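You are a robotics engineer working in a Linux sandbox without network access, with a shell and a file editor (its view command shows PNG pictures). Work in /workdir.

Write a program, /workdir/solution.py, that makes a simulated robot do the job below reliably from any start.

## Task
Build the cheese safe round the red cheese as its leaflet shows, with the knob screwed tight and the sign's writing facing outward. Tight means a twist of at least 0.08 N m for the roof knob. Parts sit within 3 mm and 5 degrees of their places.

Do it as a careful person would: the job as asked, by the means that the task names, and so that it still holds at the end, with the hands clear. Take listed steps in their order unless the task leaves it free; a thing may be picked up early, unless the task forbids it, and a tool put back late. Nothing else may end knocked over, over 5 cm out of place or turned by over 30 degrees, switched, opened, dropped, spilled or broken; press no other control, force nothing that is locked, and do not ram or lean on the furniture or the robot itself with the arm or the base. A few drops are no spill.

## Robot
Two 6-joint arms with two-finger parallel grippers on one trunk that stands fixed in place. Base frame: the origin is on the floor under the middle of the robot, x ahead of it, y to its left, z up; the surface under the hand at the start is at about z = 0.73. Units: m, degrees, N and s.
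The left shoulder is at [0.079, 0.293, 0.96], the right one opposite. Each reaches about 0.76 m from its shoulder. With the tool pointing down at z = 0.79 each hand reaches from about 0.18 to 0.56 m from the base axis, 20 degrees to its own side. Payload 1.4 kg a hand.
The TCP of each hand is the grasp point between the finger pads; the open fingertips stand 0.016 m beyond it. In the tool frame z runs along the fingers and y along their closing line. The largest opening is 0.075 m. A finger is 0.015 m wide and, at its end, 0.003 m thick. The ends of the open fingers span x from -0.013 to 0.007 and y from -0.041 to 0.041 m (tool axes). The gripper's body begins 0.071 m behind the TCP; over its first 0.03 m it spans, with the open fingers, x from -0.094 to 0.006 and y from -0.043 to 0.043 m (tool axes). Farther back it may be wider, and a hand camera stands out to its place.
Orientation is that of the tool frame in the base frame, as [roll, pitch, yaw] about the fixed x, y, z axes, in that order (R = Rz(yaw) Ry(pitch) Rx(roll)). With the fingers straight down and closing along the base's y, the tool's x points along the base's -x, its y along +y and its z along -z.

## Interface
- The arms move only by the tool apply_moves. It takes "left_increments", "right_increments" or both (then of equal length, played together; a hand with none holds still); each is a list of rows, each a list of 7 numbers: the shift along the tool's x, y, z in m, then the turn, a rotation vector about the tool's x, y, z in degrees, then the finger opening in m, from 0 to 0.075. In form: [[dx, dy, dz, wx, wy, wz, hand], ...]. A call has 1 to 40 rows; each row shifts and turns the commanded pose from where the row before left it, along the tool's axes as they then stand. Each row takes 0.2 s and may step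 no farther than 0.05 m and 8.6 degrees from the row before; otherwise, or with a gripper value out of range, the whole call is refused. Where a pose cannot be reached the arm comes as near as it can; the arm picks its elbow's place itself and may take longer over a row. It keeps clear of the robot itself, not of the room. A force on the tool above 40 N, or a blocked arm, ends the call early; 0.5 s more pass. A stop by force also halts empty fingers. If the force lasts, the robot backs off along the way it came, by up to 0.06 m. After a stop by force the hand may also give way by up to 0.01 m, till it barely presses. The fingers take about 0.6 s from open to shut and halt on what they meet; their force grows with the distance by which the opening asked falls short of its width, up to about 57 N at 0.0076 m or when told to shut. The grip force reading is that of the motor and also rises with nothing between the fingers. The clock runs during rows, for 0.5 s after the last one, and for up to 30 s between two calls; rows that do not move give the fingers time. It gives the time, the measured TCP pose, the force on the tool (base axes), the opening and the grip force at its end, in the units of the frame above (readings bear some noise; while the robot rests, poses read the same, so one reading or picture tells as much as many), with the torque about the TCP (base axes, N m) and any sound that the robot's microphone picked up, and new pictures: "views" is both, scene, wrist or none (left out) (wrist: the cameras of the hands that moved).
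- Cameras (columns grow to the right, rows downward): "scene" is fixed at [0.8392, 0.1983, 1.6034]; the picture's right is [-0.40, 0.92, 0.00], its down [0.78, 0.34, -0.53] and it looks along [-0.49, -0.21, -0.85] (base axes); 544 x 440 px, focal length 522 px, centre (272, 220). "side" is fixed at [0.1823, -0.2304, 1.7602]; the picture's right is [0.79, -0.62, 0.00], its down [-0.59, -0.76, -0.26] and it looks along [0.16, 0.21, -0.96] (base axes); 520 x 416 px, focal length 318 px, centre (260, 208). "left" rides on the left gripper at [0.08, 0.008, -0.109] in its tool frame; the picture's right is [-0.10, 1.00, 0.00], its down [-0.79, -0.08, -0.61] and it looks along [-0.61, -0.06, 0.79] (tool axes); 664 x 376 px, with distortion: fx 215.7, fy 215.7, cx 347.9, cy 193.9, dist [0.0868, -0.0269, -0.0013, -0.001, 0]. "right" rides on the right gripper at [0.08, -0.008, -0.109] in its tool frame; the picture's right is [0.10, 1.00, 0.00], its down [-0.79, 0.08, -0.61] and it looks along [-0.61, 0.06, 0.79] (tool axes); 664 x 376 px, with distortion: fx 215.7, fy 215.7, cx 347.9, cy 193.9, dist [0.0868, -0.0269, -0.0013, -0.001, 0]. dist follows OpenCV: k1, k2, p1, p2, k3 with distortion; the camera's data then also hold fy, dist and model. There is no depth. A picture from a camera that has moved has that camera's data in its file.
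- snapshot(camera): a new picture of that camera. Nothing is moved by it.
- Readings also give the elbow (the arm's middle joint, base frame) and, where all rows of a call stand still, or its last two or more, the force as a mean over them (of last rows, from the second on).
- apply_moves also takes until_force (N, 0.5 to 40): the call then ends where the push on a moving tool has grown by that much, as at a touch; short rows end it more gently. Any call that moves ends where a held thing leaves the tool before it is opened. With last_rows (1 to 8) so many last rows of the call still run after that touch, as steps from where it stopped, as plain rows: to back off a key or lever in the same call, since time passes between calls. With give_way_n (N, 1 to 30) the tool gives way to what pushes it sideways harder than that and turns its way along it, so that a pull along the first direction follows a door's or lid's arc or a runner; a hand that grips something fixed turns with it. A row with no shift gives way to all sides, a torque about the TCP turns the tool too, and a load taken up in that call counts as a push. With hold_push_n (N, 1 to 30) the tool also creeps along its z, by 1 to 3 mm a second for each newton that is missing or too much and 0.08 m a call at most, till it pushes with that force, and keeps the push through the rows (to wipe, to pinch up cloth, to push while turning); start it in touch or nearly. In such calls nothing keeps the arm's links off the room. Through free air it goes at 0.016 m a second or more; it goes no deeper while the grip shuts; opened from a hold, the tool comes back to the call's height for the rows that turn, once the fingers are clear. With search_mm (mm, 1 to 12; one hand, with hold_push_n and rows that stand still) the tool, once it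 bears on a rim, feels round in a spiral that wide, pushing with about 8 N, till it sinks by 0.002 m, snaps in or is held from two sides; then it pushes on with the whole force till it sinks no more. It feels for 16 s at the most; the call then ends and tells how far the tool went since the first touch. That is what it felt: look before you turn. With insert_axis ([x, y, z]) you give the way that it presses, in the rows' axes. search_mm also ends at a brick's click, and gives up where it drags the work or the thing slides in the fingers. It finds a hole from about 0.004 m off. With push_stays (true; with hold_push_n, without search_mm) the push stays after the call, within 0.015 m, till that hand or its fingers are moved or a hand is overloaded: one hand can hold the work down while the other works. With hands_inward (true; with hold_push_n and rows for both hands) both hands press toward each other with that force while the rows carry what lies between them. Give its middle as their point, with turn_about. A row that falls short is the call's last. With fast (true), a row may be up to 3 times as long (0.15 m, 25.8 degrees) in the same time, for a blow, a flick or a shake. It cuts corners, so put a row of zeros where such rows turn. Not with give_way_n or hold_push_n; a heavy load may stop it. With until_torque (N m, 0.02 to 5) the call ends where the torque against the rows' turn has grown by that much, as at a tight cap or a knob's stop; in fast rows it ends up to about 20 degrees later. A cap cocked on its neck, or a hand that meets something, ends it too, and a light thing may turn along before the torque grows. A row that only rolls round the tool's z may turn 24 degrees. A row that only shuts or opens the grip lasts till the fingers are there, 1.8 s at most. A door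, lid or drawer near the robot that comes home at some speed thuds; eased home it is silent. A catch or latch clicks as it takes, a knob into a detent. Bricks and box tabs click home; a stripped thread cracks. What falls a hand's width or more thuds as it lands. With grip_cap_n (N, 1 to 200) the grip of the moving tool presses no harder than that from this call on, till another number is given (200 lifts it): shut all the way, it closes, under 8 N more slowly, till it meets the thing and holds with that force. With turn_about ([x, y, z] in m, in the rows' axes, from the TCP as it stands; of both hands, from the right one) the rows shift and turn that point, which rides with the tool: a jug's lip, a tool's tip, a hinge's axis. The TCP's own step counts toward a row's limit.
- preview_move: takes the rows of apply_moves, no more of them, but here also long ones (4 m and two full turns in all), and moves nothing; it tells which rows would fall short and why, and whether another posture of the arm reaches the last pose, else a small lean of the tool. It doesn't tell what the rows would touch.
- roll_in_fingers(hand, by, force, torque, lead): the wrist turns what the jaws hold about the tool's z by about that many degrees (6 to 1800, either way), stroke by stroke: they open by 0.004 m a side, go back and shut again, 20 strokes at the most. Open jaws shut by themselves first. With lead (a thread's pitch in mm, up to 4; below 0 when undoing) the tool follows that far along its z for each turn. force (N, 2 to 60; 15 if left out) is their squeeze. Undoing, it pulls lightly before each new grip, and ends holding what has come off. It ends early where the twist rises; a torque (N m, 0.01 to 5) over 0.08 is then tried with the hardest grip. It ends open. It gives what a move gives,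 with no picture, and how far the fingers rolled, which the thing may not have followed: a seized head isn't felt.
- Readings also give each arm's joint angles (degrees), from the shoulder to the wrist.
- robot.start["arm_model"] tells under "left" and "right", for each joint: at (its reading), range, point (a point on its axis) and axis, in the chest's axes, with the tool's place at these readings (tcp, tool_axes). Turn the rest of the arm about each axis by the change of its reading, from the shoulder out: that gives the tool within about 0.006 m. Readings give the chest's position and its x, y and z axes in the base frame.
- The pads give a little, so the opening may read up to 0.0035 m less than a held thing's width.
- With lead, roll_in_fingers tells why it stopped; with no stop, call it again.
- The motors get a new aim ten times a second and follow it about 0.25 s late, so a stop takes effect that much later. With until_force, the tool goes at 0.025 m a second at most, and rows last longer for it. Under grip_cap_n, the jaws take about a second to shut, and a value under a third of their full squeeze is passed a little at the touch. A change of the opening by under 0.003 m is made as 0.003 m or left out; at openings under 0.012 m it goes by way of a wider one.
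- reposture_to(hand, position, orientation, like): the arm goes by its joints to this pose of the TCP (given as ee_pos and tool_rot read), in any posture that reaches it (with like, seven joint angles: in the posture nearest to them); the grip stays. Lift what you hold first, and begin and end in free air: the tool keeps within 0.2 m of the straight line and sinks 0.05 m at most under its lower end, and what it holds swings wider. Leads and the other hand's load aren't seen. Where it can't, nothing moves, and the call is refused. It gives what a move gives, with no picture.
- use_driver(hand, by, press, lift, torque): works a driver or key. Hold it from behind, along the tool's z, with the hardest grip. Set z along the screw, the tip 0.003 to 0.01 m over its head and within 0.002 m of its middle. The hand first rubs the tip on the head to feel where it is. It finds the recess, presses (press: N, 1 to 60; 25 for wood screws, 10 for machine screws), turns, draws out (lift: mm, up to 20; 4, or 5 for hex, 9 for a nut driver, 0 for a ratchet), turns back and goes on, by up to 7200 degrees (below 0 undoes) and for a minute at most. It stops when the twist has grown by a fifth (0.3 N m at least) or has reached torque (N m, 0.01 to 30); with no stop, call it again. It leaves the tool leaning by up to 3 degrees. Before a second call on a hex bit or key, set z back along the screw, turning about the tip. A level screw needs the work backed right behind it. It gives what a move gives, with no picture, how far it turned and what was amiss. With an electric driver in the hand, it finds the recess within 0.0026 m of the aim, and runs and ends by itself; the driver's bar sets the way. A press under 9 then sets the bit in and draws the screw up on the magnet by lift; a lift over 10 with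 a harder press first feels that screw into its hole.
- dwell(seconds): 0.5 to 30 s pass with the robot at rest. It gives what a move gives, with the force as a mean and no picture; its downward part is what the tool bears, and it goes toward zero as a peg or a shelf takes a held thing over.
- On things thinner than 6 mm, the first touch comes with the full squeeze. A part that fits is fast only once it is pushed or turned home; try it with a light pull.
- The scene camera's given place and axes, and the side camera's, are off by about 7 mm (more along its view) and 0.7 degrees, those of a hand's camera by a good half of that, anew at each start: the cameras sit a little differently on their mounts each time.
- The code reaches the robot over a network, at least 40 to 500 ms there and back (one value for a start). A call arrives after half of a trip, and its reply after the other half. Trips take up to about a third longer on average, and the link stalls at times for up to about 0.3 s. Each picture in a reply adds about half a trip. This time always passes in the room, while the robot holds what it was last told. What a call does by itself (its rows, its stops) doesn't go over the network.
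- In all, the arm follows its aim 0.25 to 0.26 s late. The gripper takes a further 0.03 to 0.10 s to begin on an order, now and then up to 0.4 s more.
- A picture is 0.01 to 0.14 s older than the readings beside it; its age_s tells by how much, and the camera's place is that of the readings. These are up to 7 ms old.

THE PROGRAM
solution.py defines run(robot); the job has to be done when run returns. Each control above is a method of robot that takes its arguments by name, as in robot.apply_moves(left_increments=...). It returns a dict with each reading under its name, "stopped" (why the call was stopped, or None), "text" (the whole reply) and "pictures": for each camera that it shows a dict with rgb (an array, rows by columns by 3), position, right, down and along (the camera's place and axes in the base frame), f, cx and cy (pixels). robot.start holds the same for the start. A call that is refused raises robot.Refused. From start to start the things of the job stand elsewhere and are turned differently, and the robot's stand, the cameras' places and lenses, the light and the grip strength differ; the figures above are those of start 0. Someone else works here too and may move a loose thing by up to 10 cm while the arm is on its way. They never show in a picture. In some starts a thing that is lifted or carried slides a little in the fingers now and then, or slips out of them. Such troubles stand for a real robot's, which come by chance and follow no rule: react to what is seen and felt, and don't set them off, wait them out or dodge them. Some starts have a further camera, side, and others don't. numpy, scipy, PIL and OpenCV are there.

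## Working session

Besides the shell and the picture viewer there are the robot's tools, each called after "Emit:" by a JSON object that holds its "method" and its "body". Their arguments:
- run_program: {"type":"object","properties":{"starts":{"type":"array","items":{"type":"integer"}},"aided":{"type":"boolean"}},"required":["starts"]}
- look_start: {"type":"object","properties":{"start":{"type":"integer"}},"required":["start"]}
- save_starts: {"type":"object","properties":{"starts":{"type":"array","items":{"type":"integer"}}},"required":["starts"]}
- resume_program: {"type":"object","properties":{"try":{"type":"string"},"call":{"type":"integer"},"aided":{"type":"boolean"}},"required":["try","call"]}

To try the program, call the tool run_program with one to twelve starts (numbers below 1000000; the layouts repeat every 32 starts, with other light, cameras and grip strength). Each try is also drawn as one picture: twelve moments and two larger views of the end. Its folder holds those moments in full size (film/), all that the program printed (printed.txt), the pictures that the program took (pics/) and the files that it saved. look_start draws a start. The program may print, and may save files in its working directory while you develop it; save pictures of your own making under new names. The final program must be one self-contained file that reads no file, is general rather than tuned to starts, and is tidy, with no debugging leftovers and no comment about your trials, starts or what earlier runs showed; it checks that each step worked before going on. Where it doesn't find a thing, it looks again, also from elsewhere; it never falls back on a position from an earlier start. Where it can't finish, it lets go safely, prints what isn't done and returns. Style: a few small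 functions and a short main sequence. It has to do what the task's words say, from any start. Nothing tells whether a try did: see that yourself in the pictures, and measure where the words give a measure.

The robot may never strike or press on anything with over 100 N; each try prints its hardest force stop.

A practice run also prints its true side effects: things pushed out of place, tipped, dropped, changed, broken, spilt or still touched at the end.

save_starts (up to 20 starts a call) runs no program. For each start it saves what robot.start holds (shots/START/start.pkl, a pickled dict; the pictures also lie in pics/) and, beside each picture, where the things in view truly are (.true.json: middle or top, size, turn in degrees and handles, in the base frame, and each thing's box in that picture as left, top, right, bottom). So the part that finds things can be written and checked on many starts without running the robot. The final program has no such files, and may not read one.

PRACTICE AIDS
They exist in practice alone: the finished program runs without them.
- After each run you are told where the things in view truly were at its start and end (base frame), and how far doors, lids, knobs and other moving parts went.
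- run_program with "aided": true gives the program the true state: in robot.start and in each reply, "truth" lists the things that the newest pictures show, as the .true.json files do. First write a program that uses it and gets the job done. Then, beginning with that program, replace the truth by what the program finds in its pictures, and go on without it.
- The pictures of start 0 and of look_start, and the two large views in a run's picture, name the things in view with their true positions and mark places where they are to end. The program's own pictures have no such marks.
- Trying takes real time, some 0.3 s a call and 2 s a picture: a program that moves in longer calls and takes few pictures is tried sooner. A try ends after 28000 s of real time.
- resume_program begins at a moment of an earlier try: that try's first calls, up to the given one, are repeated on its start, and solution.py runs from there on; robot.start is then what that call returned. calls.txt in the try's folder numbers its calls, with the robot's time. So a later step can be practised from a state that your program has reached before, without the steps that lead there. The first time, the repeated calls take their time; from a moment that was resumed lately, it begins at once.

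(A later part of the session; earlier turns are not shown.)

```bash
cd /workdir; ls; cat build.sh; cat src/a_geom.py src/b_kit.py
```

```text
G.json
H.json
X.pkl
ba.py
ba_frames.pkl
ba_poses.pkl
baf.py
build.sh
geo.py
kin.py
lib.py
mont.py
pics
reach.py
runs
shots
solution.py
src
start0
t1.py
t2.py
t3.py
t4.py
t5.py
v
vis.py
#!/bin/bash
# usage: build.sh [experiment file | final]
cd /workdir
if [ "$1" = final ]; then cat src/[a-h]_*.py > solution.py
else cat src/[a-h]_*.py $1 src/dev.py > solution.py; fi
python3 -m py_compile solution.py && wc -l solution.py
"""Builds the cheese safe: dish, cheese, posts, screens, roof, knob and sign, in the leaflet's order.

Lengths are in mm. The board frame has its origin on the table under the middle of the base's ring,
x away from the robot and z up. The hand cameras are located by fitting the edges of a model of the
kit to their pictures, and every fit also refines a model of that arm's errors.
"""
import cv2
import numpy as np
from numpy.linalg import inv, norm
from scipy.ndimage import gaussian_filter1d
from scipy.spatial.transform import Rotation


class Failed(Exception):
    """A step could not be done."""


# ---------------------------------------------------------------- poses

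def pose(turn=np.eye(3), place=(0, 0, 0)):
    T = np.eye(4)
    T[:3, :3], T[:3, 3] = turn, place
    return T


def twist(x):
    return pose(cv2.Rodrigues(np.array(x[3:], float))[0], x[:3])


def untwist(T):
    return np.r_[T[:3, 3], Rotation.from_matrix(T[:3, :3]).as_rotvec()]


def at(x=0, y=0, z=0, yaw=0):
    return twist([x, y, z, 0, 0, np.radians(yaw)])


def aim(place, heading=0, lean=0):
    """Tool pose with the fingers leaning from straight down toward the heading."""
    return at(*place, heading) @ twist([0, 0, 0, 0, np.radians(180 - lean), 0])


def gap(A, B):
    """Shift and turn, in the common axes, that take pose A to pose B."""
    return np.r_[B[:3, 3] - A[:3, 3], Rotation.from_matrix(B[:3, :3] @ A[:3, :3].T).as_rotvec()]


def nudged(T, step):
    return pose(twist(step)[:3, :3] @ T[:3, :3], T[:3, 3] + step[:3])


def raised(T, height):
    return at(z=height) @ T


def apply(T, points):
    return np.asarray(points) @ T[:3, :3].T + T[:3, 3]


def unit(v):
    return v / np.maximum(norm(v, axis=-1, keepdims=True), 1e-12)


def slope(f, x, steps):
    """Jacobian of f at x by forward differences."""
    here = f(x)
    return np.stack([(f(x + d) - here) / d.sum() for d in np.diag(steps)], -1)


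def spread(shift, turn):
    """Six standard deviations from those of the shift (mm) and the turn (degrees)."""
    return np.r_[np.ones(3) * shift, np.ones(3) * np.radians(turn)]


# ---------------------------------------------------------------- shapes

class Solid:
    """Convex solid between two polygons. edges: 'all', 'top' or 'none' of them show in pictures."""

    def __init__(self, low, high, colour, edges='all'):
        low, high = np.array(low, float), np.array(high, float)
        n = len(low)
        k = np.arange(n)
        after = (k + 1) % n
        self.corners, self.colour = np.vstack([low, high]), np.array(colour, float)
        self.middle = self.corners.mean(0)
        self.radius = norm(self.corners - self.middle, axis=1).max()
        normals = np.vstack([np.cross(high[after] - low, high - low[after]),
                             np.cross(low, low[after]).sum(0), np.cross(high, high[after]).sum(0)])
        faces = np.vstack([(low + high + low[after] + high[after]) / 4, low.mean(0), high.mean(0)])
        self.normals = unit(normals * np.sign(((faces - self.middle) * normals).sum(1))[:, None])
        self.offsets = (self.normals * faces).sum(1)
        table = np.r_[np.c_[k + n, after + n, k, 0 * k + n + 1], np.c_[k, after, k, 0 * k + n],
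                      np.c_[after, after + n, k, after]]
        self.edges = table[:{'all': None, 'top': n, 'none': 0}[edges]]


def box(x0, x1, y0, y1, z0, z1, colour, edges='all'):
    outline = [(x0, y0), (x1, y0), (x1, y1), (x0, y1)]
    return Solid([(*p, z0) for p in outline], [(*p, z1) for p in outline], colour, edges)


def block(x, y, half_x, half_y, z0, z1, colour, edges='all'):
    return box(x - half_x, x + half_x, y - half_y, y + half_y, z0, z1, colour, edges)


def drum(r0, r1, z0, z1, colour, x=0, y=0, edges='all'):
    n = 32 if r0 > 8 else 16
    a = np.arange(n) * 2 * np.pi / n
    ring = np.c_[np.cos(a), np.sin(a), 0 * a] * (1 + (np.pi / n) ** 2 / 3)
    return Solid(ring * r0 + [x, y, z0], ring * r1 + [x, y, z1], colour, edges)


def cast(scene, eye, rays):
    """First hits of rays on a list of (solids, pose): distance, index in the list, normal, colour."""
    count = len(rays)
    depth, which = np.full(count, np.inf), np.full(count, -1)
    normal, colour = np.zeros((count, 3)), np.tile(UNKNOWN, (count, 1))
    for index, (solids, T) in enumerate(scene):
        start, ways = apply(inv(T), eye), rays @ T[:3, :3]
        for solid in solids:
            to = solid.middle - start
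            along = ways @ to
            i = np.flatnonzero((to @ to - along ** 2 < solid.radius ** 2) & (along - solid.radius < depth))
            if not len(i):
                continue
            rate = ways[i] @ solid.normals.T + 1e-12
            cut = (solid.offsets - solid.normals @ start) / rate
            entries = np.where(rate < 0, cut, -np.inf)
            entry = entries.max(1)
            hit = (entry > 0) & (entry < np.minimum(depth[i], np.where(rate > 0, cut, np.inf).min(1)))
            i = i[hit]
            depth[i], which[i], colour[i] = entry[hit], index, solid.colour
            normal[i] = solid.normals[entries[hit].argmax(1)] @ T[:3, :3].T
    return depth, which, normal, colour * (.72 + .28 * np.clip(normal[:, 2:], -.5, 1)) ** 1.3


def distance(scene, points):
    """Least distance of the points from a list of (solids, pose); below 0 inside."""
    least = np.inf
    for solids, T in scene:
        local = apply(inv(T), points)
        for solid in solids:
            least = min(least, (local @ solid.normals.T - solid.offsets).max(-1).min())
    return least


# ---------------------------------------------------------------- the kit

GREEN, WALNUT, PINE, LIME = (92, 130, 92), (128, 85, 65), (200, 150, 90), (215, 210, 195)
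CHINA, WAX, SLATE, STEEL = (215, 213, 208), (170, 35, 32), (60, 60, 64), (170, 170, 170)
TABLE, HOLE, MESH, UNKNOWN = (200, 168, 120), (30, 20, 15), (120, 105, 85), (170., 155., 135.)

BOARD_TOP, BASE_TOP, POST_LENGTH, TENON, PITCH = 10, 34, 95, 15, 62
POST_TOP = BASE_TOP + POST_LENGTH
CORNERS = [(1, -1), (1, 1), (-1, -1), (-1, 1)]

BENCH = [box(-240, 500, -550, 700, -20, 0, TABLE, 'none'), box(-207.4, 116.8, -317.2, 341.7, 0, 10, GREEN),
         block(70.1, 220, 18, 105, 10, 27.8, PINE), block(-101, 252, 86, 65, 10, 30, PINE),
         block(-175, 117, 10, 32, 10, 22, PINE)]
BASE = [box(-101, 80, -80, 80, 10, 34, WALNUT), drum(43.5, 43.5, 34, 39, WALNUT),
        block(-89, 0, 3.2, 27, 33, 34.05, HOLE, 'top'),
        *[block(PITCH * a, PITCH * b, 7.5, 7.5, 33, 34.05, HOLE, 'top') for a, b in CORNERS]]
DISH = [drum(38, 38, 0, 20, CHINA)]
CHEESE = [drum(25, 28, -21, -17, WAX), drum(28, 28, -17, 17, WAX), drum(28, 25, 17, 21, WAX)]
POST = [box(-12, 6, -12, 6, 0, 95, PINE), box(6, 12, -12, -4.2, 0, 95, PINE), box(-12, -4.2, 6, 12, 0, 95, PINE),
        box(4.2, 12, 4.2, 12, 0, 95, PINE), drum(4, 4, 95, 101.5, PINE, -1, -1), block(0, 0, 7, 7, -15, 0, PINE)]
SCREEN = [block(0, 0, 3.5, 55, 80.5, 94, LIME), block(0, 0, 3.5, 55, 0, 13.5, LIME),
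          block(0, -48.2, 3.5, 6.8, 13.5, 80.5, LIME), block(0, 48.2, 3.5, 6.8, 13.5, 80.5, LIME),
          block(0, 0, .4, 42, 13, 81, MESH, 'none')]
ROOF = [block(0, 0, 80, 80, 0, 12, WALNUT), drum(2.5, 2.5, 12, 24.5, STEEL),
        *[drum(5, 5, 11, 12.05, HOLE, 63 * a, 63 * b, 'top') for a, b in CORNERS]]
KNOB = [drum(9, 9, 0, 14, PINE), drum(16, 16, 14, 26, PINE), drum(16, 12, 26, 30, PINE)]
SIGN = [block(0, 0, 2.5, 26, 0, 46, SLATE)]

# Sections of a finger in the tool frame: z, back x, front x, inner y, outer y.
FINGER = [(16, -4.2, 5.2, 0, 2.6), (9, -12.1, 5.6, 0, 4), (-9.4, -27.6, 5.1, .5, 7.3),
          (-51.9, -65.4, 6, 3.3, 23.9), (-63, -70, 7.5, 1.8, 23.7)]
PALM = [box(-94, 8, -50, 50, -101, -60, SLATE, 'none'), drum(32, 32, -230, -101, SLATE, -44, 0, 'none')]


def hand_shape(opening):
    solids = list(PALM)
    for side in (-1, 1):
        cuts = [[(x, side * (opening / 2 + y), z) for x, y in ((back, inner), (front, inner), (front, outer), (back, outer))]
                for z, back, front, inner, outer in FINGER]
        solids += [Solid(a, b, SLATE) for a, b in zip(cuts, cuts[1:])]
    return solids


class Part:
    """A thing on the bench. While held, pose follows the hand by grip; a landmark helps to locate the cameras."""

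    def __init__(self, name, solids, place=None, landmark=True):
        self.name, self.solids, self.pose, self.landmark = name, solids, place, landmark
        self.grip = None
```

```bash
cd /workdir; cat src/c_vision.py src/d_arm.py
```

```text
# ---------------------------------------------------------------- pictures

def tint(rgb):
    """Redness, yellowness and brightness, as logarithms."""
    log = np.log(rgb + 12)
    return np.stack([log[..., 0] - log[..., 1], log[..., 1] - log[..., 2], log.mean(-1)], -1)


class View:
    """A hand camera's picture, with the camera's pose in the board frame."""

    def __init__(self, picture, camera):
        self.rgb, self.camera = np.asarray(picture['rgb'], np.float32), camera
        self.f, self.lens = picture['f'], picture['dist']
        self.centre = np.array([picture['cx'], picture['cy']]) - .4

    def project(self, points):
        x, y = np.moveaxis(points[..., :2] / np.maximum(points[..., 2:], .1), -1, 0)
        k1, k2, p1, p2 = self.lens[:4]
        r = np.minimum(x * x + y * y, 3)
        gain = 1 + k1 * r + k2 * r * r + 2 * p1 * y + 2 * p2 * x
        return np.stack([x * gain + p2 * r, y * gain + p1 * r], -1) * self.f + self.centre

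    def pixels(self, points):
        return self.project(apply(inv(self.camera), points))

    def rays(self, pixels):
        ways = np.concatenate([(pixels - self.centre) / self.f, np.ones_like(pixels[..., :1])], -1)
        for _ in range(8):
            ways[..., :2] += (pixels - self.project(ways)) / self.f * .9
        return unit(ways) @ self.camera[:3, :3].T

    def shows(self, pixels):
        size = np.array(self.rgb.shape[1::-1])
        return ((pixels > 3) & (pixels < size - 4)).all(-1) & (norm(pixels - self.centre, axis=-1) < 1.6 * self.f)


def sample(image, pixels):
    return cv2.remap(image, pixels.astype(np.float32), None, cv2.INTER_LINEAR, borderMode=cv2.BORDER_REPLICATE)


def edge_points(view, solids, T, spacing):
    """Points and directions, in the board frame, along the outlines and creases that face the camera."""
    eye = apply(inv(T), view.camera[:3, 3])
    ends = []
    for solid in solids:
        a, b, f, g = solid.edges.T
        front = solid.normals @ eye > solid.offsets
        seen = (front[f] != front[g]) | (front[f] & ((solid.normals[f] * solid.normals[g]).sum(1) < .85))
        ends.append(np.hstack([solid.corners[a[seen]], solid.corners[b[seen]]]))
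    a, b = np.hsplit(np.vstack(ends), 2)
    lengths = np.minimum(norm(b - a, axis=1) / norm((a + b) / 2 - eye, axis=1) * view.f / spacing, 60)
    marks = np.arange(.5, lengths.sum())
    i = np.searchsorted(np.cumsum(lengths), marks)
    share = (np.cumsum(lengths)[i] - marks) / lengths[i]
    return apply(T, a[i] + share[:, None] * (b - a)[i]), unit(b - a)[i] @ T[:3, :3].T


class Edges:
    """The clearly visible edge points of the tracked shapes, and the picture's edges across each of them."""

    def __init__(self, view, tracked, others, spacing):
        points, ways = map(np.vstack, zip(*[edge_points(view, *shape, spacing) for shape in tracked]))
        keep = view.shows(view.pixels(points))
        points, ways = points[keep], ways[keep]
        pixels, eye = view.pixels(points), view.camera[:3, 3]
        along, far = view.pixels(points + ways * .1) - pixels, norm(points - eye, axis=1)
        across = unit(along) @ [[0, 1], [-1, 0]]
        probes = pixels + np.array([-2.2, -.4, .4, 2.2])[:, None, None] * across
        depth, which, normal, colour = [a.reshape(4, len(points), *a.shape[1:])
                                        for a in cast(tracked + others, eye, view.rays(probes.reshape(-1, 2)))]
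        same = (abs(np.diff(normal, axis=0)).sum(-1) < .6) & (abs(np.diff(colour, axis=0)).sum(-1) < 25)
        own = (abs(depth[1:3] - far) < 4) & (which[1:3] < len(tracked))
        keep = same[0] & ~same[1] & same[2] & own.any(0) & (depth.min(0) > .93 * far) & (depth[1:3].min(0) > far - 3)
        keep &= norm(along, axis=1) > .025 * view.f / far
        self.view, self.points, self.pixels, self.across = view, points[keep], pixels[keep], across[keep]
        self.contrast = (tint(colour[3]) - tint(colour[0]))[keep]
        self.slack = (np.array([.1, .14, .35]) + .35 * abs(self.contrast)) \
            * np.where((which >= 0).all(0)[keep, None], 1, [3, 3, 1.2])

    def scan(self, reach):
        """Scores every brightness or colour step within reach (pixels) by its likeness to the one expected."""
        offsets = np.arange(-reach - 3, reach + 3.1, .5)
        line = self.pixels[:, None] + offsets[:, None] * self.across[:, None]
        along = (self.across @ [[0, 1], [-1, 0]])[:, None]
        rgb = gaussian_filter1d(sum(sample(self.view.rgb, line + k * along) for k in (-1, 0, 1)) / 3, 1.2, axis=1)
        contrast = tint(rgb[:, 9:-1]) - tint(rgb[:, 1:-9])
        like = np.exp(-.5 * (((contrast - self.contrast[:, None]) / self.slack[:, None]) ** 2).sum(-1))
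        steep = norm(rgb[:, 5:-3] - rgb[:, 3:-5], axis=-1)
        before, here, after = steep[:, :-2], steep[:, 1:-1], steep[:, 2:]
        self.offsets = offsets[5:-5]
        self.found = self.offsets + .12 * np.sign(contrast[..., 2]) \
            + np.clip(.25 * (before - after) / np.minimum(before - 2 * here + after, -1e-6), -.5, .5)
        self.score = (here >= before) * (here > after) * like * here ** 2 / (here ** 2 + 36) * self.view.shows(line[:, 5:-5])

    def shifts(self, move):
        return ((self.view.pixels(apply(move, self.points)) - self.pixels) * self.across).sum(1)

    def match(self, expected, width):
        weights = self.score * np.exp(-.5 * ((self.found - expected[:, None]) / width) ** 2)
        best = np.arange(len(weights)), weights.argmax(1)
        return self.found[best] - expected, weights[best]

    def search(self, J, reach):
        """The step, in standard deviations, at which most points meet a likely edge."""
        rows = np.arange(len(J))

        def score(steps, stage):
            width = max(reach / 5 * .7 ** stage, .8)
            soft = np.minimum(gaussian_filter1d(self.score, 2 * width, axis=1, mode='constant') * 5 * width, 1)
            columns = np.clip(np.rint((steps @ J.T - self.offsets[0]) * 2).astype(int), 0, soft.shape[1] - 1)
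            return soft[rows, columns].mean(1) - .003 * (steps ** 2).sum(1)
        return best_of(score, J.shape[1], 5, 1200)


def best_of(score, size, stages, count):
    """Maximises score(steps, stage) by drawing ever closer round the best steps."""
    draw = np.random.default_rng(0)
    best, middle, shape = np.zeros(size), np.zeros(size), np.eye(size)
    for stage in range(stages):
        steps = np.vstack([best, middle + draw.standard_normal((count, size)) @ shape.T])
        top = steps[np.argsort(-score(steps, stage))[:40]]
        best, middle = top[0], (top[0] + top.mean(0)) / 2
        shape = np.linalg.cholesky(np.atleast_2d(np.cov(top.T)) * 1.4 + 1e-6 * np.eye(size))
    return best


class Fit:
    """Moves the tracked shapes, by a twist in the given frame, till their edges lie on the picture's.

    doubt is the twist's covariance, or its six standard deviations. Gives the twist, the move in the
    board frame, the information that the picture holds on the twist, and the mean match (0 to 1).
    """

    def __init__(self, view, tracked, others, frame, doubt, spacing=4):
        root = np.diag(doubt) if np.ndim(doubt) == 1 else np.linalg.cholesky(doubt)
        back = inv(frame)
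        x, self.match, self.count, self.information = np.zeros(6), 0, 0, np.zeros((6, 6))

        def move(x):
            return frame @ twist(root @ x) @ back
        for stage, widths in enumerate(((3, 2.5, 2), (2, 1.5, 1.2, 1), (1, 1, 1))):
            edges = Edges(view, [(solids, move(x) @ T) for solids, T in tracked], others, spacing)
            if len(edges.points) < 10:
                self.match = 0
                break
            undo = inv(move(x))
            J = slope(lambda y: edges.shifts(move(y) @ undo), x, [1e-3] * 6)
            reach = int(np.clip(2.5 * np.percentile(norm(J, axis=1), 80), 4, (30, 6, 4)[stage]))
            edges.scan(reach)
            step = edges.search(J, reach) if stage == 0 and reach > 4 else np.zeros(6)
            for width in widths:
                miss, weights = edges.match(J @ step, width)
                self.match, self.count = weights.mean(), len(weights)
                weights = 2 * weights / (1 + (2 * miss / width) ** 2)
                H = J.T @ (weights[:, None] * J)
                step = step + np.linalg.solve(H + np.eye(6), J.T @ (weights * miss) - x - step)
            x = x + step
            self.information = inv(root).T @ H @ inv(root)
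        self.twist, self.move, self.surprise = root @ x, move(x), norm(x)
        self.doubt = inv(self.information + inv(root @ root.T))


# ---------------------------------------------------------------- arms

class Arm:
    """One arm with a running estimate of its errors: where the board lies from its foot (6), the offsets
    of its joints (6), their play (6), their sag under gravity (6) and the camera's seat on the hand (6)."""

    BOARD, OFFSET, PLAY, SAG, SEAT = [slice(k, k + 6) for k in range(0, 30, 6)]
    PLAY_SIZE = np.radians([.12, .08, .08, .12, .12, .2])

    def __init__(self, robot, side):
        self.robot, self.side, self.held = robot, side, None
        self.sign = 1 if side == 'left' else -1
        model, used = robot.start['arm_model'][side], [0, 1, 3, 4, 5, 6]
        chest = np.array(robot.start['chest position']) * 1000
        self.zero, self.limits = np.radians(model['at'])[used], np.radians(model['range'])[used]
        self.limits[2, 0] = np.radians(18)
        self.axes, self.pivots = unit(np.array(model['axis'])[used]), np.array(model['point'])[used] * 1000 + chest
        self.home = pose(Rotation.from_matrix(np.transpose(model['tool_axes'])).as_matrix(),
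                         np.array(model['tcp']) * 1000 + chest)
        along = unit(np.array([-.6091, -.0597 * self.sign, .7909]))
        down = unit(np.cross(along, [-.0985 * self.sign, .995, 0]))
        self.mount = pose(np.c_[np.cross(down, along), down, along], [80.1, 8 * self.sign, -109.2])
        self.board = at(500, -30, 730)
        self.errors = np.zeros(30)
        self.errors[self.SAG] = np.radians([0, .06, .1, .4, .2, 0])
        self.doubt = np.diag(np.r_[spread([60, 80, 6], [1, 1, 5]), np.radians([1, 1.5, 1.5, 2.5, 2, 3.5]), self.PLAY_SIZE,
                                   np.radians([.001, .03, .05, .2, .15, .001]), spread([2.5, 2.5, 4], .25)] ** 2)
        self.q = self.zero
        self.take(robot.start)
        self.command, self.opening = self.reading, 75

    def take(self, reply):
        """Takes in a reply's readings; the play is forgotten as the joints move."""
        self.reply, side = reply, self.side
        self.reading = pose(Rotation.from_euler('xyz', reply[side + '_tool_rot'], degrees=True).as_matrix(),
                            np.array(reply[side + '_ee_pos']) * 1000)
        self.width, self.force = reply[side + '_grip_width'] * 1000, np.array(reply[side + '_contact_force'])
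        q = self.settle(self.chain, self.reading, np.radians(reply[side + '_joint angles'])[[0, 1, 3, 4, 5, 6]])
        kept = np.ones(30)
        kept[self.PLAY] = .9 * np.exp(-abs(q - self.q) / .2)
        self.errors, self.doubt, self.q = self.errors * kept, self.doubt * np.outer(kept, kept), q
        self.doubt[self.PLAY, self.PLAY] += np.diag((1 - kept[self.PLAY] ** 2) * self.PLAY_SIZE ** 2)
        if self.held:
            self.held.pose = self.tool() @ self.held.grip

    def chain(self, q):
        """The tool's pose at these joint angles, its Jacobian and the joints' places."""
        T, axes, pivots = np.eye(4), [], []
        for axis, pivot, angle in zip(self.axes, self.pivots, q - self.zero):
            axes.append(T[:3, :3] @ axis)
            pivots.append(apply(T, pivot))
            turn = cv2.Rodrigues(axis * angle)[0]
            T = T @ pose(turn, pivot - turn @ pivot)
        T = T @ self.home
        return T, np.hstack([np.cross(axes, T[:3, 3] - pivots), axes]).T, np.array(pivots)

    def true_chain(self, q, errors=None):
        """As chain, with the errors put in and in the board frame."""
        e = self.errors if errors is None else errors
        T, J, p = self.chain(q)
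        weights = np.array([0, 12.7, 9.8, 4.4, 3.9, 7.4])
        middles = np.array([p[0], (p[1] + p[2]) / 2, (p[2] + p[3]) / 2, p[3], p[4], p[5] + 40 * T[:3, 2]])
        levers = np.triu(np.tile(weights, (6, 1)))[..., None] * (middles - p[:, None])
        torque = (np.cross(levers.sum(1), [0, 0, -.001]) * J[3:].T).sum(1)
        T, J, p = self.chain(q + e[self.OFFSET] + e[self.PLAY] + e[self.SAG] * torque)
        back = inv(self.board @ twist(e[self.BOARD]))
        return back @ T, np.kron(np.eye(2), back[:3, :3]) @ J, apply(back, p)

    @staticmethod
    def settle(chain, goal, q):
        """Joint angles near q at which chain gives the goal, or None."""
        scale = spread(1, 300 * 57.3)
        for _ in range(30):
            T, J, _ = chain(q)
            miss, J = gap(T, goal) * scale, J * scale[:, None]
            if abs(miss).max() < .01:
                return q
            step = np.linalg.solve(J.T @ J + 4 * np.eye(6), J.T @ miss)
            q = q + step * min(1, .4 / abs(step).max())
        return None

    def joints_for(self, goal, margin=1):
        """Joint angles that truly put the tool at the goal, with margin (degrees) to spare, or None."""
        to = (self.board @ goal)[:2, 3] - self.pivots[0, :2]
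        bearing = -self.sign * np.arctan2(to[1], to[0])
        q = self.settle(self.true_chain, goal, np.r_[bearing, np.radians([35, 80, 45, 90, 0])])
        if q is not None and (np.minimum(q - self.limits[:, 0], self.limits[:, 1] - q) > np.radians(margin)).all():
            return q
        return None

    def tool(self):
        return self.true_chain(self.q)[0]

    def camera(self, errors=None):
        e = self.errors if errors is None else errors
        return self.true_chain(self.q, e)[0] @ self.mount @ twist(e[self.SEAT])

    def shape(self):
        return hand_shape(self.width), self.tool()

    def expect(self, place):
        """How a twist of place(errors) depends on the errors, and that twist's covariance."""
        back = inv(place(self.errors))
        J = slope(lambda e: untwist(back @ place(e)), self.errors, [1e-5] * 30)
        return J, J @ self.doubt @ J.T

    def learn(self, place, seen, information):
        """Kalman step: place(errors) was seen to be this pose."""
        errors, noise = self.errors, inv(information + np.diag(spread(300, 90) ** -2)) + np.diag(spread(.1, .03) ** 2)
        for _ in range(3):
            J = slope(lambda e: untwist(inv(seen) @ place(e)), errors, [1e-5] * 30)
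            gain = self.doubt @ J.T @ inv(J @ self.doubt @ J.T + noise)
            errors = self.errors + gain @ (J @ (errors - self.errors) - untwist(inv(seen) @ place(errors)))
        doubt = self.doubt - gain @ J @ self.doubt
        self.errors, self.doubt = errors, (doubt + doubt.T) / 2
        if self.held:
            self.held.pose = self.tool() @ self.held.grip

    def play(self, commands, **options):
        """Runs through commanded poses, 0.2 s each."""
        for first in range(0, len(commands), 40):
            rows = []
            for T in commands[first:first + 40]:
                step = untwist(inv(self.command) @ T)
                rows.append([*(step[:3] / 1000).tolist(), *np.degrees(step[3:]).tolist(), float(self.opening) / 1000])
                self.command = T
            self.take(self.robot.apply_moves(**{self.side + '_increments': rows}, **options))
            if self.reply['stopped'] or 'out of reach' in self.reply['text']:
                self.command = self.reading
                return False
        return True

    def route(self, goals, pace):
        """Commanded poses from goal to goal, evenly in the joints, about pace mm apart."""
        commands, q = [], self.settle(self.chain, self.command, self.q)
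        for goal in goals:
            end = self.joints_for(goal, 0)
            if end is None:
                raise Failed('the %s arm cannot reach' % self.side)
            way = gap(self.chain(q)[0], self.chain(end)[0])
            count = int(max(norm(way[:3]) / pace, np.degrees(max(norm(way[3:]), abs(end - q).max())) / min(6, pace / 2))) + 1
            commands += [self.chain(q + (end - q) * k / count)[0] for k in range(1, count + 1)]
            q = end
        return commands

    def move(self, *goals, pace=25, **options):
        return self.play(self.route(goals, pace), **options)

    def slide(self, goal, pace=8, **options):
        """Moves in a straight line."""
        start = self.true_chain(self.settle(self.chain, self.command, self.q))[0]
        way = gap(start, goal)
        count = int(norm(way[:3]) / 15) + 1
        return self.move(*[nudged(start, way * k / count) for k in range(1, count + 1)], pace=pace, **options)

    def fingers(self, opening, **options):
        self.opening = opening
        self.play([self.command] * 3, **options)
```

```bash
cd /workdir; cat src/e_bench.py src/dev.py lib.py t5.py mont.py; ls start0/pics runs runs/*
```

```text
# ---------------------------------------------------------------- looking

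class Bench:
    """The arms, and what is known of the things on the table."""

    def __init__(self, robot):
        self.robot = robot
        self.left, self.right = self.arms = Arm(robot, 'left'), Arm(robot, 'right')
        self.board, self.base = Part('board', BENCH, at()), Part('base', BASE, at())
        self.posts = [Part('post', POST, at(70, 133 + 58 * k, 28, yaw)) for k, yaw in enumerate((180, -90, 0, -90))]
        self.screens = [Part('screen', SCREEN, at(-32 - 46 * k, 252, 13)) for k in range(4)]
        self.roof, self.sign = Part('roof', ROOF, at(30, -218, 21.4)), Part('sign', SIGN, at(-175, 117, 12))
        self.dish, self.cheese = Part('dish', DISH, landmark=False), Part('cheese', CHEESE, landmark=False)
        self.knob = Part('knob', KNOB, landmark=False)
        self.parts = [self.board, self.base, self.dish, self.cheese, *self.posts, *self.screens, self.roof, self.knob, self.sign]

    def shapes(self, test=lambda part: True):
        return [(part.solids, part.pose) for part in self.parts if part.pose is not None and test(part)]

    def hands(self):
        return [arm.shape() for arm in self.arms]

    def picture(self, arm):
        return View(self.robot.snapshot(camera=arm.side)['pictures'][arm.side], arm.camera())

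    def look(self, arm, view=None):
        """Takes a picture and finds the camera's true pose in it from the landmarks."""
        view = view or self.picture(arm)
        marks, others = self.shapes(lambda p: p.landmark), self.shapes(lambda p: not p.landmark) + self.hands()
        doubt = arm.expect(arm.camera)[1] + np.diag(spread(.7, .2) ** 2)
        fit = Fit(view, marks, others, view.camera, doubt * 2)
        view.located = fit.match > .2 and fit.count > 60
        if view.located:
            arm.learn(arm.camera, view.camera @ inv(twist(fit.twist)), fit.information)
        view.camera = arm.camera()
        return view

    def seat_camera(self, arm, view):
        """Finds from the fingers' outline how the camera sits on the hand."""
        def seat(errors):
            return arm.mount @ twist(errors[arm.SEAT])
        view.camera = arm.camera()
        fit = Fit(view, [arm.shape()], [], view.camera, arm.expect(seat)[1] + np.diag(spread(.5, .05) ** 2), 3)
        if fit.match > .25:
            arm.learn(seat, seat(arm.errors) @ inv(twist(fit.twist)), fit.information / 4)
        view.camera = arm.camera()

    def find_board(self, arm):
        """Roughly, by its green; then by its edges. Tells whether it was found."""
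        view = self.picture(arm)
        self.seat_camera(arm, view)
        colour = tint(cv2.blur(view.rgb, (3, 3)))
        green = np.where((colour[..., 0] < -.06) & (colour[..., 1] > .08), 1, -1).astype(np.float32)
        grid = np.mgrid[:len(green):4, :green.shape[1]:4][::-1].transpose(1, 2, 0).astype(float)
        hidden = cast(self.hands(), view.camera[:3, 3], view.rays(grid.reshape(-1, 2)))[1].reshape(grid.shape[:2]) >= 0
        green *= cv2.resize((~hidden & view.shows(grid)).astype(np.float32), green.shape[::-1])
        spots = np.mgrid[-255:165:12, -380:400:12, 10:11].reshape(3, -1).T
        seen = cast(self.shapes(), view.camera[:3, 3], unit(spots - view.camera[:3, 3]))[3]
        expected = np.where(seen[:, 1] > seen[:, 0], 1, -.6)
        local, root = apply(inv(view.camera), spots), np.linalg.cholesky(arm.expect(arm.camera)[1])

        def score(steps, stage):
            twists = steps @ root.T
            points = (local - twists[:, None, :3]) @ Rotation.from_rotvec(twists[:, 3:]).as_matrix()
            soft = cv2.GaussianBlur(green, (0, 0), 1 + 10 * .7 ** stage)
            values = cv2.remap(soft, view.project(points).astype(np.float32), None, cv2.INTER_LINEAR)
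            return (values * expected).mean(1) - .001 * (steps ** 2).sum(1)
        view.camera = view.camera @ twist(root @ best_of(score, 6, 12, 500))
        pivot = pose(place=(-50, 0, 10))
        fit = Fit(view, self.shapes(), [(arm.shape()[0], view.camera @ inv(arm.camera()) @ arm.tool())], pivot, spread(5, 1.5))
        if fit.match > .28 and fit.count > 200:
            arm.learn(arm.camera, inv(fit.move) @ view.camera, np.diag(spread(1.5, .3) ** -2))
            view.camera = arm.camera()
            return self.look(arm, view).located
        return False


# ======== development harness ========
import time as _time, pickle as _pickle, os as _os
np.set_printoptions(precision=2, suppress=True, linewidth=200)
_LOG = open('dev.log', 'w'); _N = [0]; _T0 = _time.time(); _CALL = [0]; TRUTH = {}
def log(*a):
    print('[%d]' % _CALL[0], *a, file=_LOG); _LOG.flush()
def show(x): return np.r_[x[:3], np.degrees(x[3:])]
_fit_init = Fit.__init__
def _fit(self, view, tracked, others, frame, doubt, *a, **k):
    _fit_init(self, view, tracked, others, frame, doubt, *a, **k)
    import sys
    who = sys._getframe(1).f_code.co_name
    p = sys._getframe(1).f_locals.get('part'); who += ':' + p.name if p is not None else ''
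    log('   fit', getattr(view, 'n', -1), who, 'm %.2f n %d s %.1f' % (self.match, self.count, self.surprise), show(self.twist), 'sd', show(np.sqrt(np.diag(self.doubt))))
    if hasattr(view, 'n') and DRAW:
        try:
            E = Edges(view, [(s, self.move @ T) for s, T in tracked], others, 3); E.scan(4); w = E.match(np.zeros(len(E.points)), 1)[1]
            view.marks.append((who, E.pixels.astype(np.float32), w.astype(np.float32)))
            _pickle.dump(view.marks, open('m%03d.pkl' % view.n, 'wb'))
        except Exception as e: pass
Fit.__init__ = _fit
DRAW = True
_picture = Bench.picture
def _pic(self, arm):
    view = _picture(self, arm); _N[0] += 1; view.n = _N[0]; view.marks = []
    if DRAW:
        cv2.imwrite('p%03d.png' % view.n, view.rgb[..., ::-1].astype(np.uint8))
        _pickle.dump(dict(side=arm.side, camera=view.camera, parts=[(p.name, p.pose, p.landmark, p.grip) for p in self.parts], hands=[(a.width, a.tool()) for a in self.arms], errors=arm.errors, doubt=arm.doubt, q=arm.q), open('s%03d.pkl' % view.n, 'wb'))
    log('picture', view.n, arm.side)
    return view
Bench.picture = _pic
class _Robot:
    def __init__(s, r): s._r = r; s.start = r.start; s.Refused = r.Refused; s.note(r.start)
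    def note(s, r):
        if 'truth' in r:
            TRUTH['now'] = r['truth']
            for t in r['truth']:
                if 'board' in t['name']: TRUTH['o'] = np.array(t['centre']) * [1000, 1000, 0] + [45, -12, 730]
    def __getattr__(s, name):
        f = getattr(s._r, name)
        def g(**k):
            r = f(**k); _CALL[0] += 1; s.note(r)
            if name != 'snapshot' and 'text' in r:
                extra = [l for l in r['text'].split('\n') if not l.startswith(('time_s', 'left_', 'right_', 'chest', 'left joints allow', 'right joints allow', 'pictures', 'truth'))]
                if extra or r.get('stopped'): log('   !!', name, r.get('stopped'), extra)
            return r
        return g
def truth(name):
    return [(np.round(np.array(t['centre']) * 1000 - TRUTH.get('o', 0)).tolist(), t['yaw'], t['tilt']) for t in TRUTH.get('now', []) if name in t['name']]
_play = Arm.play
def _p(self, commands, **o):
    ok = _play(self, commands, **o)
    log(self.side, len(commands), 'rows', o or '', 'tool', self.tool()[:3, 3], 'lag', (self.reading - self.command)[:3, 3], 'F', self.force, 'w %.1f' % self.width, 't', self.reply['time_s'])
    return ok
Arm.play = _p
_run = run
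def run(robot):
    try: _run(_Robot(robot))
    except Exception:
        import traceback; log(traceback.format_exc()); print(traceback.format_exc()[-600:])
    log('real %.0f s' % (_time.time() - _T0))
import glob,pickle
exec(''.join(open(f).read() for f in sorted(glob.glob('/workdir/src/[a-h]_*.py'))))
np.set_printoptions(precision=2, suppress=True, linewidth=200)
def show(x): return np.r_[x[:3], np.degrees(x[3:])]
from lib import *
import time,json
class R:
    def __init__(s,st): s.start=st
    def snapshot(s,camera): return s.start
fi=Fit.__init__; ms=[]
def f2(s,*a,**k): fi(s,*a,**k); ms.append((round(float(s.match),2),s.count))
Fit.__init__=f2
for i in range(32):
    st=pickle.load(open(f'shots/{i}/start.pkl','rb')); b=Bench(R(st))
    tr=[t for t in json.load(open(f'shots/{i}/pics/000_right.true.json'))['things'] if 'board' in t['name']][0]['centre']
    for arm in b.arms:
        t=time.time(); ms.clear(); ok=b.find_board(arm)
        if not ok or i<3: print(i,arm.side,ok,ms,arm.reading[:3,3],(arm.board@twist(arm.errors[:6]))[:3,3]-np.array(tr)*1000-[45,-12,-15],np.degrees(arm.errors[6:12]),round(time.time()-t,1))
import sys
from PIL import Image, ImageDraw
def mont(files,out,cols=2,scale=1.0,crop=None):
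    ims=[Image.open(f).convert('RGB') for f in files]
    if crop: ims=[i.crop(crop) for i in ims]
    ims=[i.resize((int(i.width*scale),int(i.height*scale)),Image.BICUBIC) for i in ims]
    w=max(i.width for i in ims);h=max(i.height for i in ims)
    W=Image.new('RGB',(w*cols,h*((len(ims)+cols-1)//cols)))
    for k,(i,f) in enumerate(zip(ims,files)):
        ImageDraw.Draw(i).text((3,3),f.split('/')[-1],fill=(255,255,0))
        W.paste(i,((k%cols)*w,(k//cols)*h))
    W.save(out)
if __name__=='__main__':
    import argparse
    p=argparse.ArgumentParser();p.add_argument('f',nargs='+');p.add_argument('-o',default='/workdir/v/a.png');p.add_argument('-c',type=int,default=2);p.add_argument('-s',type=float,default=1);p.add_argument('-r')
    a=p.parse_args(); mont(a.f,a.o,a.c,a.s,tuple(map(int,a.r.split(','))) if a.r else None)
runs:
003_start10
004_start0
005_start0
005_start21
005_start6

runs/003_start10:
pics

runs/004_start0:
calls.txt
film
film.png
log.pkl
pics
printed.txt
solution.py

runs/005_start0:
calls.txt
film
film.png
log.pkl
pics
printed.txt
solution.py

runs/005_start21:
calls.txt
film
film.png
log.pkl
pics
printed.txt
solution.py

runs/005_start6:
calls.txt
film
film.png
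log.pkl
pics
printed.txt
solution.py

start0/pics:
000_left.json
000_left.png
000_right.json
000_right.png
000_scene.json
000_scene.png
000_side.json
000_side.png
```

View /workdir/start0/pics/000_scene.png

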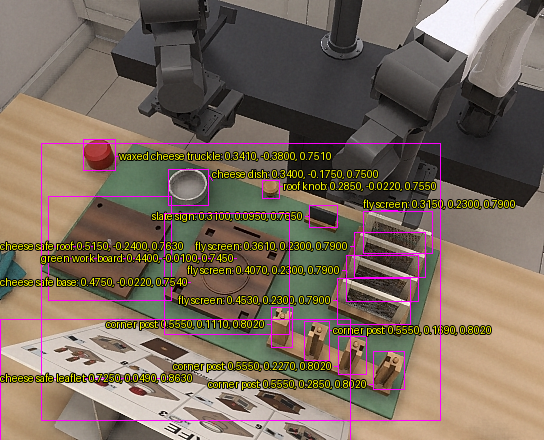

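```bash
cd /workdir; cat start0/pics/000_scene.json | head -50; cat shots/0/pics/000_scene.true.json | head -c 4000; ls runs/005_start0/pics | head -100 | tr '\n' ' '; cat reach.py
```

```text
{"position": [0.8392, 0.1983, 1.6034], "right": [-0.3957, 0.9184, 0.0], "down": [0.7791, 0.3357, -0.5294], "along": [-0.4862, -0.2095, -0.8484], "f": 521.5, "cx": 272.0, "cy": 220.0, "age_s": 0.046}{"time_s": 0.0, "things": [{"name": "corner post", "centre": [0.555, 0.285, 0.802], "size": [0.024, 0.024, 0.118], "yaw": -90.0, "tilt": 0, "foot_top_z": [0.743, 0.861], "box": [373, 351, 404, 389]}, {"name": "corner post", "centre": [0.555, 0.227, 0.802], "size": [0.024, 0.024, 0.118], "yaw": 0.0, "tilt": 0, "foot_top_z": [0.743, 0.861], "box": [338, 336, 366, 374]}, {"name": "corner post", "centre": [0.555, 0.169, 0.802], "size": [0.024, 0.024, 0.118], "yaw": -90.0, "tilt": 0, "foot_top_z": [0.743, 0.861], "box": [304, 321, 329, 360]}, {"name": "corner post", "centre": [0.555, 0.111, 0.802], "size": [0.024, 0.024, 0.118], "yaw": -180.0, "tilt": 0, "foot_top_z": [0.743, 0.861], "box": [271, 307, 292, 347]}, {"name": "fly screen", "centre": [0.315, 0.23, 0.79], "size": [0.11, 0.007, 0.094], "yaw": -90.0, "tilt": 0, "foot_top_z": [0.743, 0.837], "box": [363, 211, 432, 253]}, {"name": "fly screen", "centre": [0.361, 0.23, 0.79], "size": [0.11, 0.007, 0.094], "yaw": -90.0, "tilt": 0, "foot_top_z": [0.743, 0.837], "box": [354, 232, 425, 277]}, {"name": "fly screen", "centre": [0.407, 0.23, 0.79], "size": [0.11, 0.007, 0.094], "yaw": -90.0, "tilt": 0, "foot_top_z": [0.743, 0.837], "box": [346, 255, 418, 301]}, {"name": "fly screen", "centre": [0.453, 0.23, 0.79], "size": [0.11, 0.007, 0.094], "yaw": -90.0, "tilt": 0, "foot_top_z": [0.743, 0.837], "box": [337, 278, 410, 324]}, {"name": "cheese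 dish", "centre": [0.34, -0.175, 0.75], "size": [0.076, 0.076, 0.02], "yaw": -90.0, "tilt": 0, "foot_top_z": [0.74, 0.76], "box": [168, 169, 208, 205]}, {"name": "waxed cheese truckle", "centre": [0.341, -0.38, 0.751], "size": [0.056, 0.056, 0.042], "yaw": -114.0, "tilt": 0, "foot_top_z": [0.73, 0.772], "box": [83, 139, 115, 170]}, {"name": "cheese safe roof", "centre": [0.515, -0.24, 0.763], "size": [0.16, 0.16, 0.025], "yaw": -90.0, "tilt": 0, "foot_top_z": [0.751, 0.776], "box": [48, 196, 171, 300]}, {"name": "slate sign", "centre": [0.31, 0.095, 0.765], "size": [0.052, 0.005, 0.046], "yaw": -90.0, "tilt": 0, "foot_top_z": [0.742, 0.788], "box": [309, 205, 337, 227]}, {"name": "roof knob", "centre": [0.285, -0.022, 0.755], "size": [0.032, 0.032, 0.03], "yaw": 103.0, "tilt": 0, "foot_top_z": [0.74, 0.77], "box": [262, 180, 279, 198]}, {"name": "cheese safe base", "centre": [0.475, -0.022, 0.754], "size": [0.16, 0.181, 0.029], "yaw": -90.0, "tilt": 0, "foot_top_z": [0.74, 0.769], "box": [164, 213, 289, 334]}, {"name": "green work board", "centre": [0.44, -0.01, 0.745], "size": [0.66, 0.326, 0.03], "yaw": -90.0, "tilt": 0, "foot_top_z": [0.73, 0.76], "box": [41, 143, 440, 420]}, {"name": "cheese safe leaflet", "centre": [0.725, 0.049, 0.863], "size": [0.42, 0.193, 0.265], "yaw": -91.0, "tilt": 0, "foot_top_z": [0.73, 0.995], "box": [0, 319, 350, 440]}]}000_left.json 000_left.png 000_right.json 000_right.png 000_scene.json 000_scene.png 000_side.json 000_side.png 001_right.json 001_right.png 002_left.json 002_left.png 003_left.json 003_left.png 005_left.json 005_left.png 006_left.json 006_left.png 007_left.json 007_left.png 008_left.json 008_left.png 010_left.json 010_left.png 011_left.json 011_left.png 012_left.json 012_left.png 014_left.json 014_left.png 015_left.json 015_left.png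 016_left.json 016_left.png 018_left.json 018_left.png 019_left.json 019_left.png 020_left.json 020_left.png 022_left.json 022_left.png 023_left.json 023_left.png 025_left.json 025_left.png 026_left.json 026_left.png 027_left.json 027_left.png 029_left.json 029_left.png 030_left.json 030_left.png 031_left.json 031_left.png 033_right.json 033_right.png 034_right.json 034_right.png 035_right.json 035_right.png 037_right.json 037_right.png 038_right.json 038_right.png 039_right.json 039_right.png 040_right.json 040_right.png 042_right.json 042_right.png 043_right.json 043_right.png 044_right.json 044_right.png 046_right.json 046_right.png 047_right.json 047_right.png 048_right.json 048_right.png 050_right.json 050_right.png 051_right.json 051_right.png 052_right.json 052_right.png 054_right.json 054_right.png 055_right.json 055_right.png from kin import *
s=pickle.load(open('shots/0/start.pkl','rb'))
C={h:Chain(s,h) for h in('left','right')}
def ok(h,T,m=3):
    c=C[h]; sg=1 if h=='left' else -1
    az=np.arctan2(T[1,3]-.3*sg,T[0,3]-.06)
    q=c.ik(T,np.radians([-sg*np.degrees(az),40,70,50,90,0]))
    if q is None: return False
    lo=c.rng[:,0]+np.radians(m); hi=c.rng[:,1]-np.radians(m); lo[2]=np.radians(22)
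    return (q>lo).all() and (q<hi).all()
def leans(h,p,az,zs):
    L=[l for l in range(0,91,5) if all(ok(h,pose(down(az,l),[p[0],p[1],z])) for z in zs)]
    return f'{L[0]}-{L[-1]}' if L else '--'
if __name__=='__main__':
  for bx,by in [(.49,-.11),(.49,-.06),(.49,-.01),(.49,.04),(.44,-.06),(.39,-.11)]:
    c=np.array([bx+.045,by-.012]); print('board',bx,by)
    for n,d in dict(FR=(1,-1),FL=(1,1),NR=(-1,-1),NL=(-1,1)).items():
        print('  post',n,{az:leans('left',c+.06*np.array(d),az,[.84,.87]) for az in(0,-90)},'R',{az:leans('right',c+.06*np.array(d),az,[.84,.87]) for az in(0,90)})
    print('  rack',[{az:leans('left',[bx+.115,by+y],az,[.83,.87]) for az in(0,-90)} for y in(.121,.295)])
    print('  scr far',leans('left',c+[.06,.015],-90,[.85,.96]),'near',leans('left',c+[-.06,.015],-90,[.85,.96]),'right',leans('left',c+[-.015,-.06],0,[.85,.96]),'left',leans('left',c+[-.015,.06],0,[.85,.96]),'rack',[leans('left',[bx+x,by+.255],-90,[.82,.87]) for x in(-.125,.013)])
    print('  roof',{az:(leans('right',[bx+.075,by-.23],az,[.77,.9]),leans('right',c,az,[.88,.92])) for az in(0,90)},'knob',{h:[leans(h,c,az,[.90,.92]) for az in(-60,0,60)] for h in C})
```

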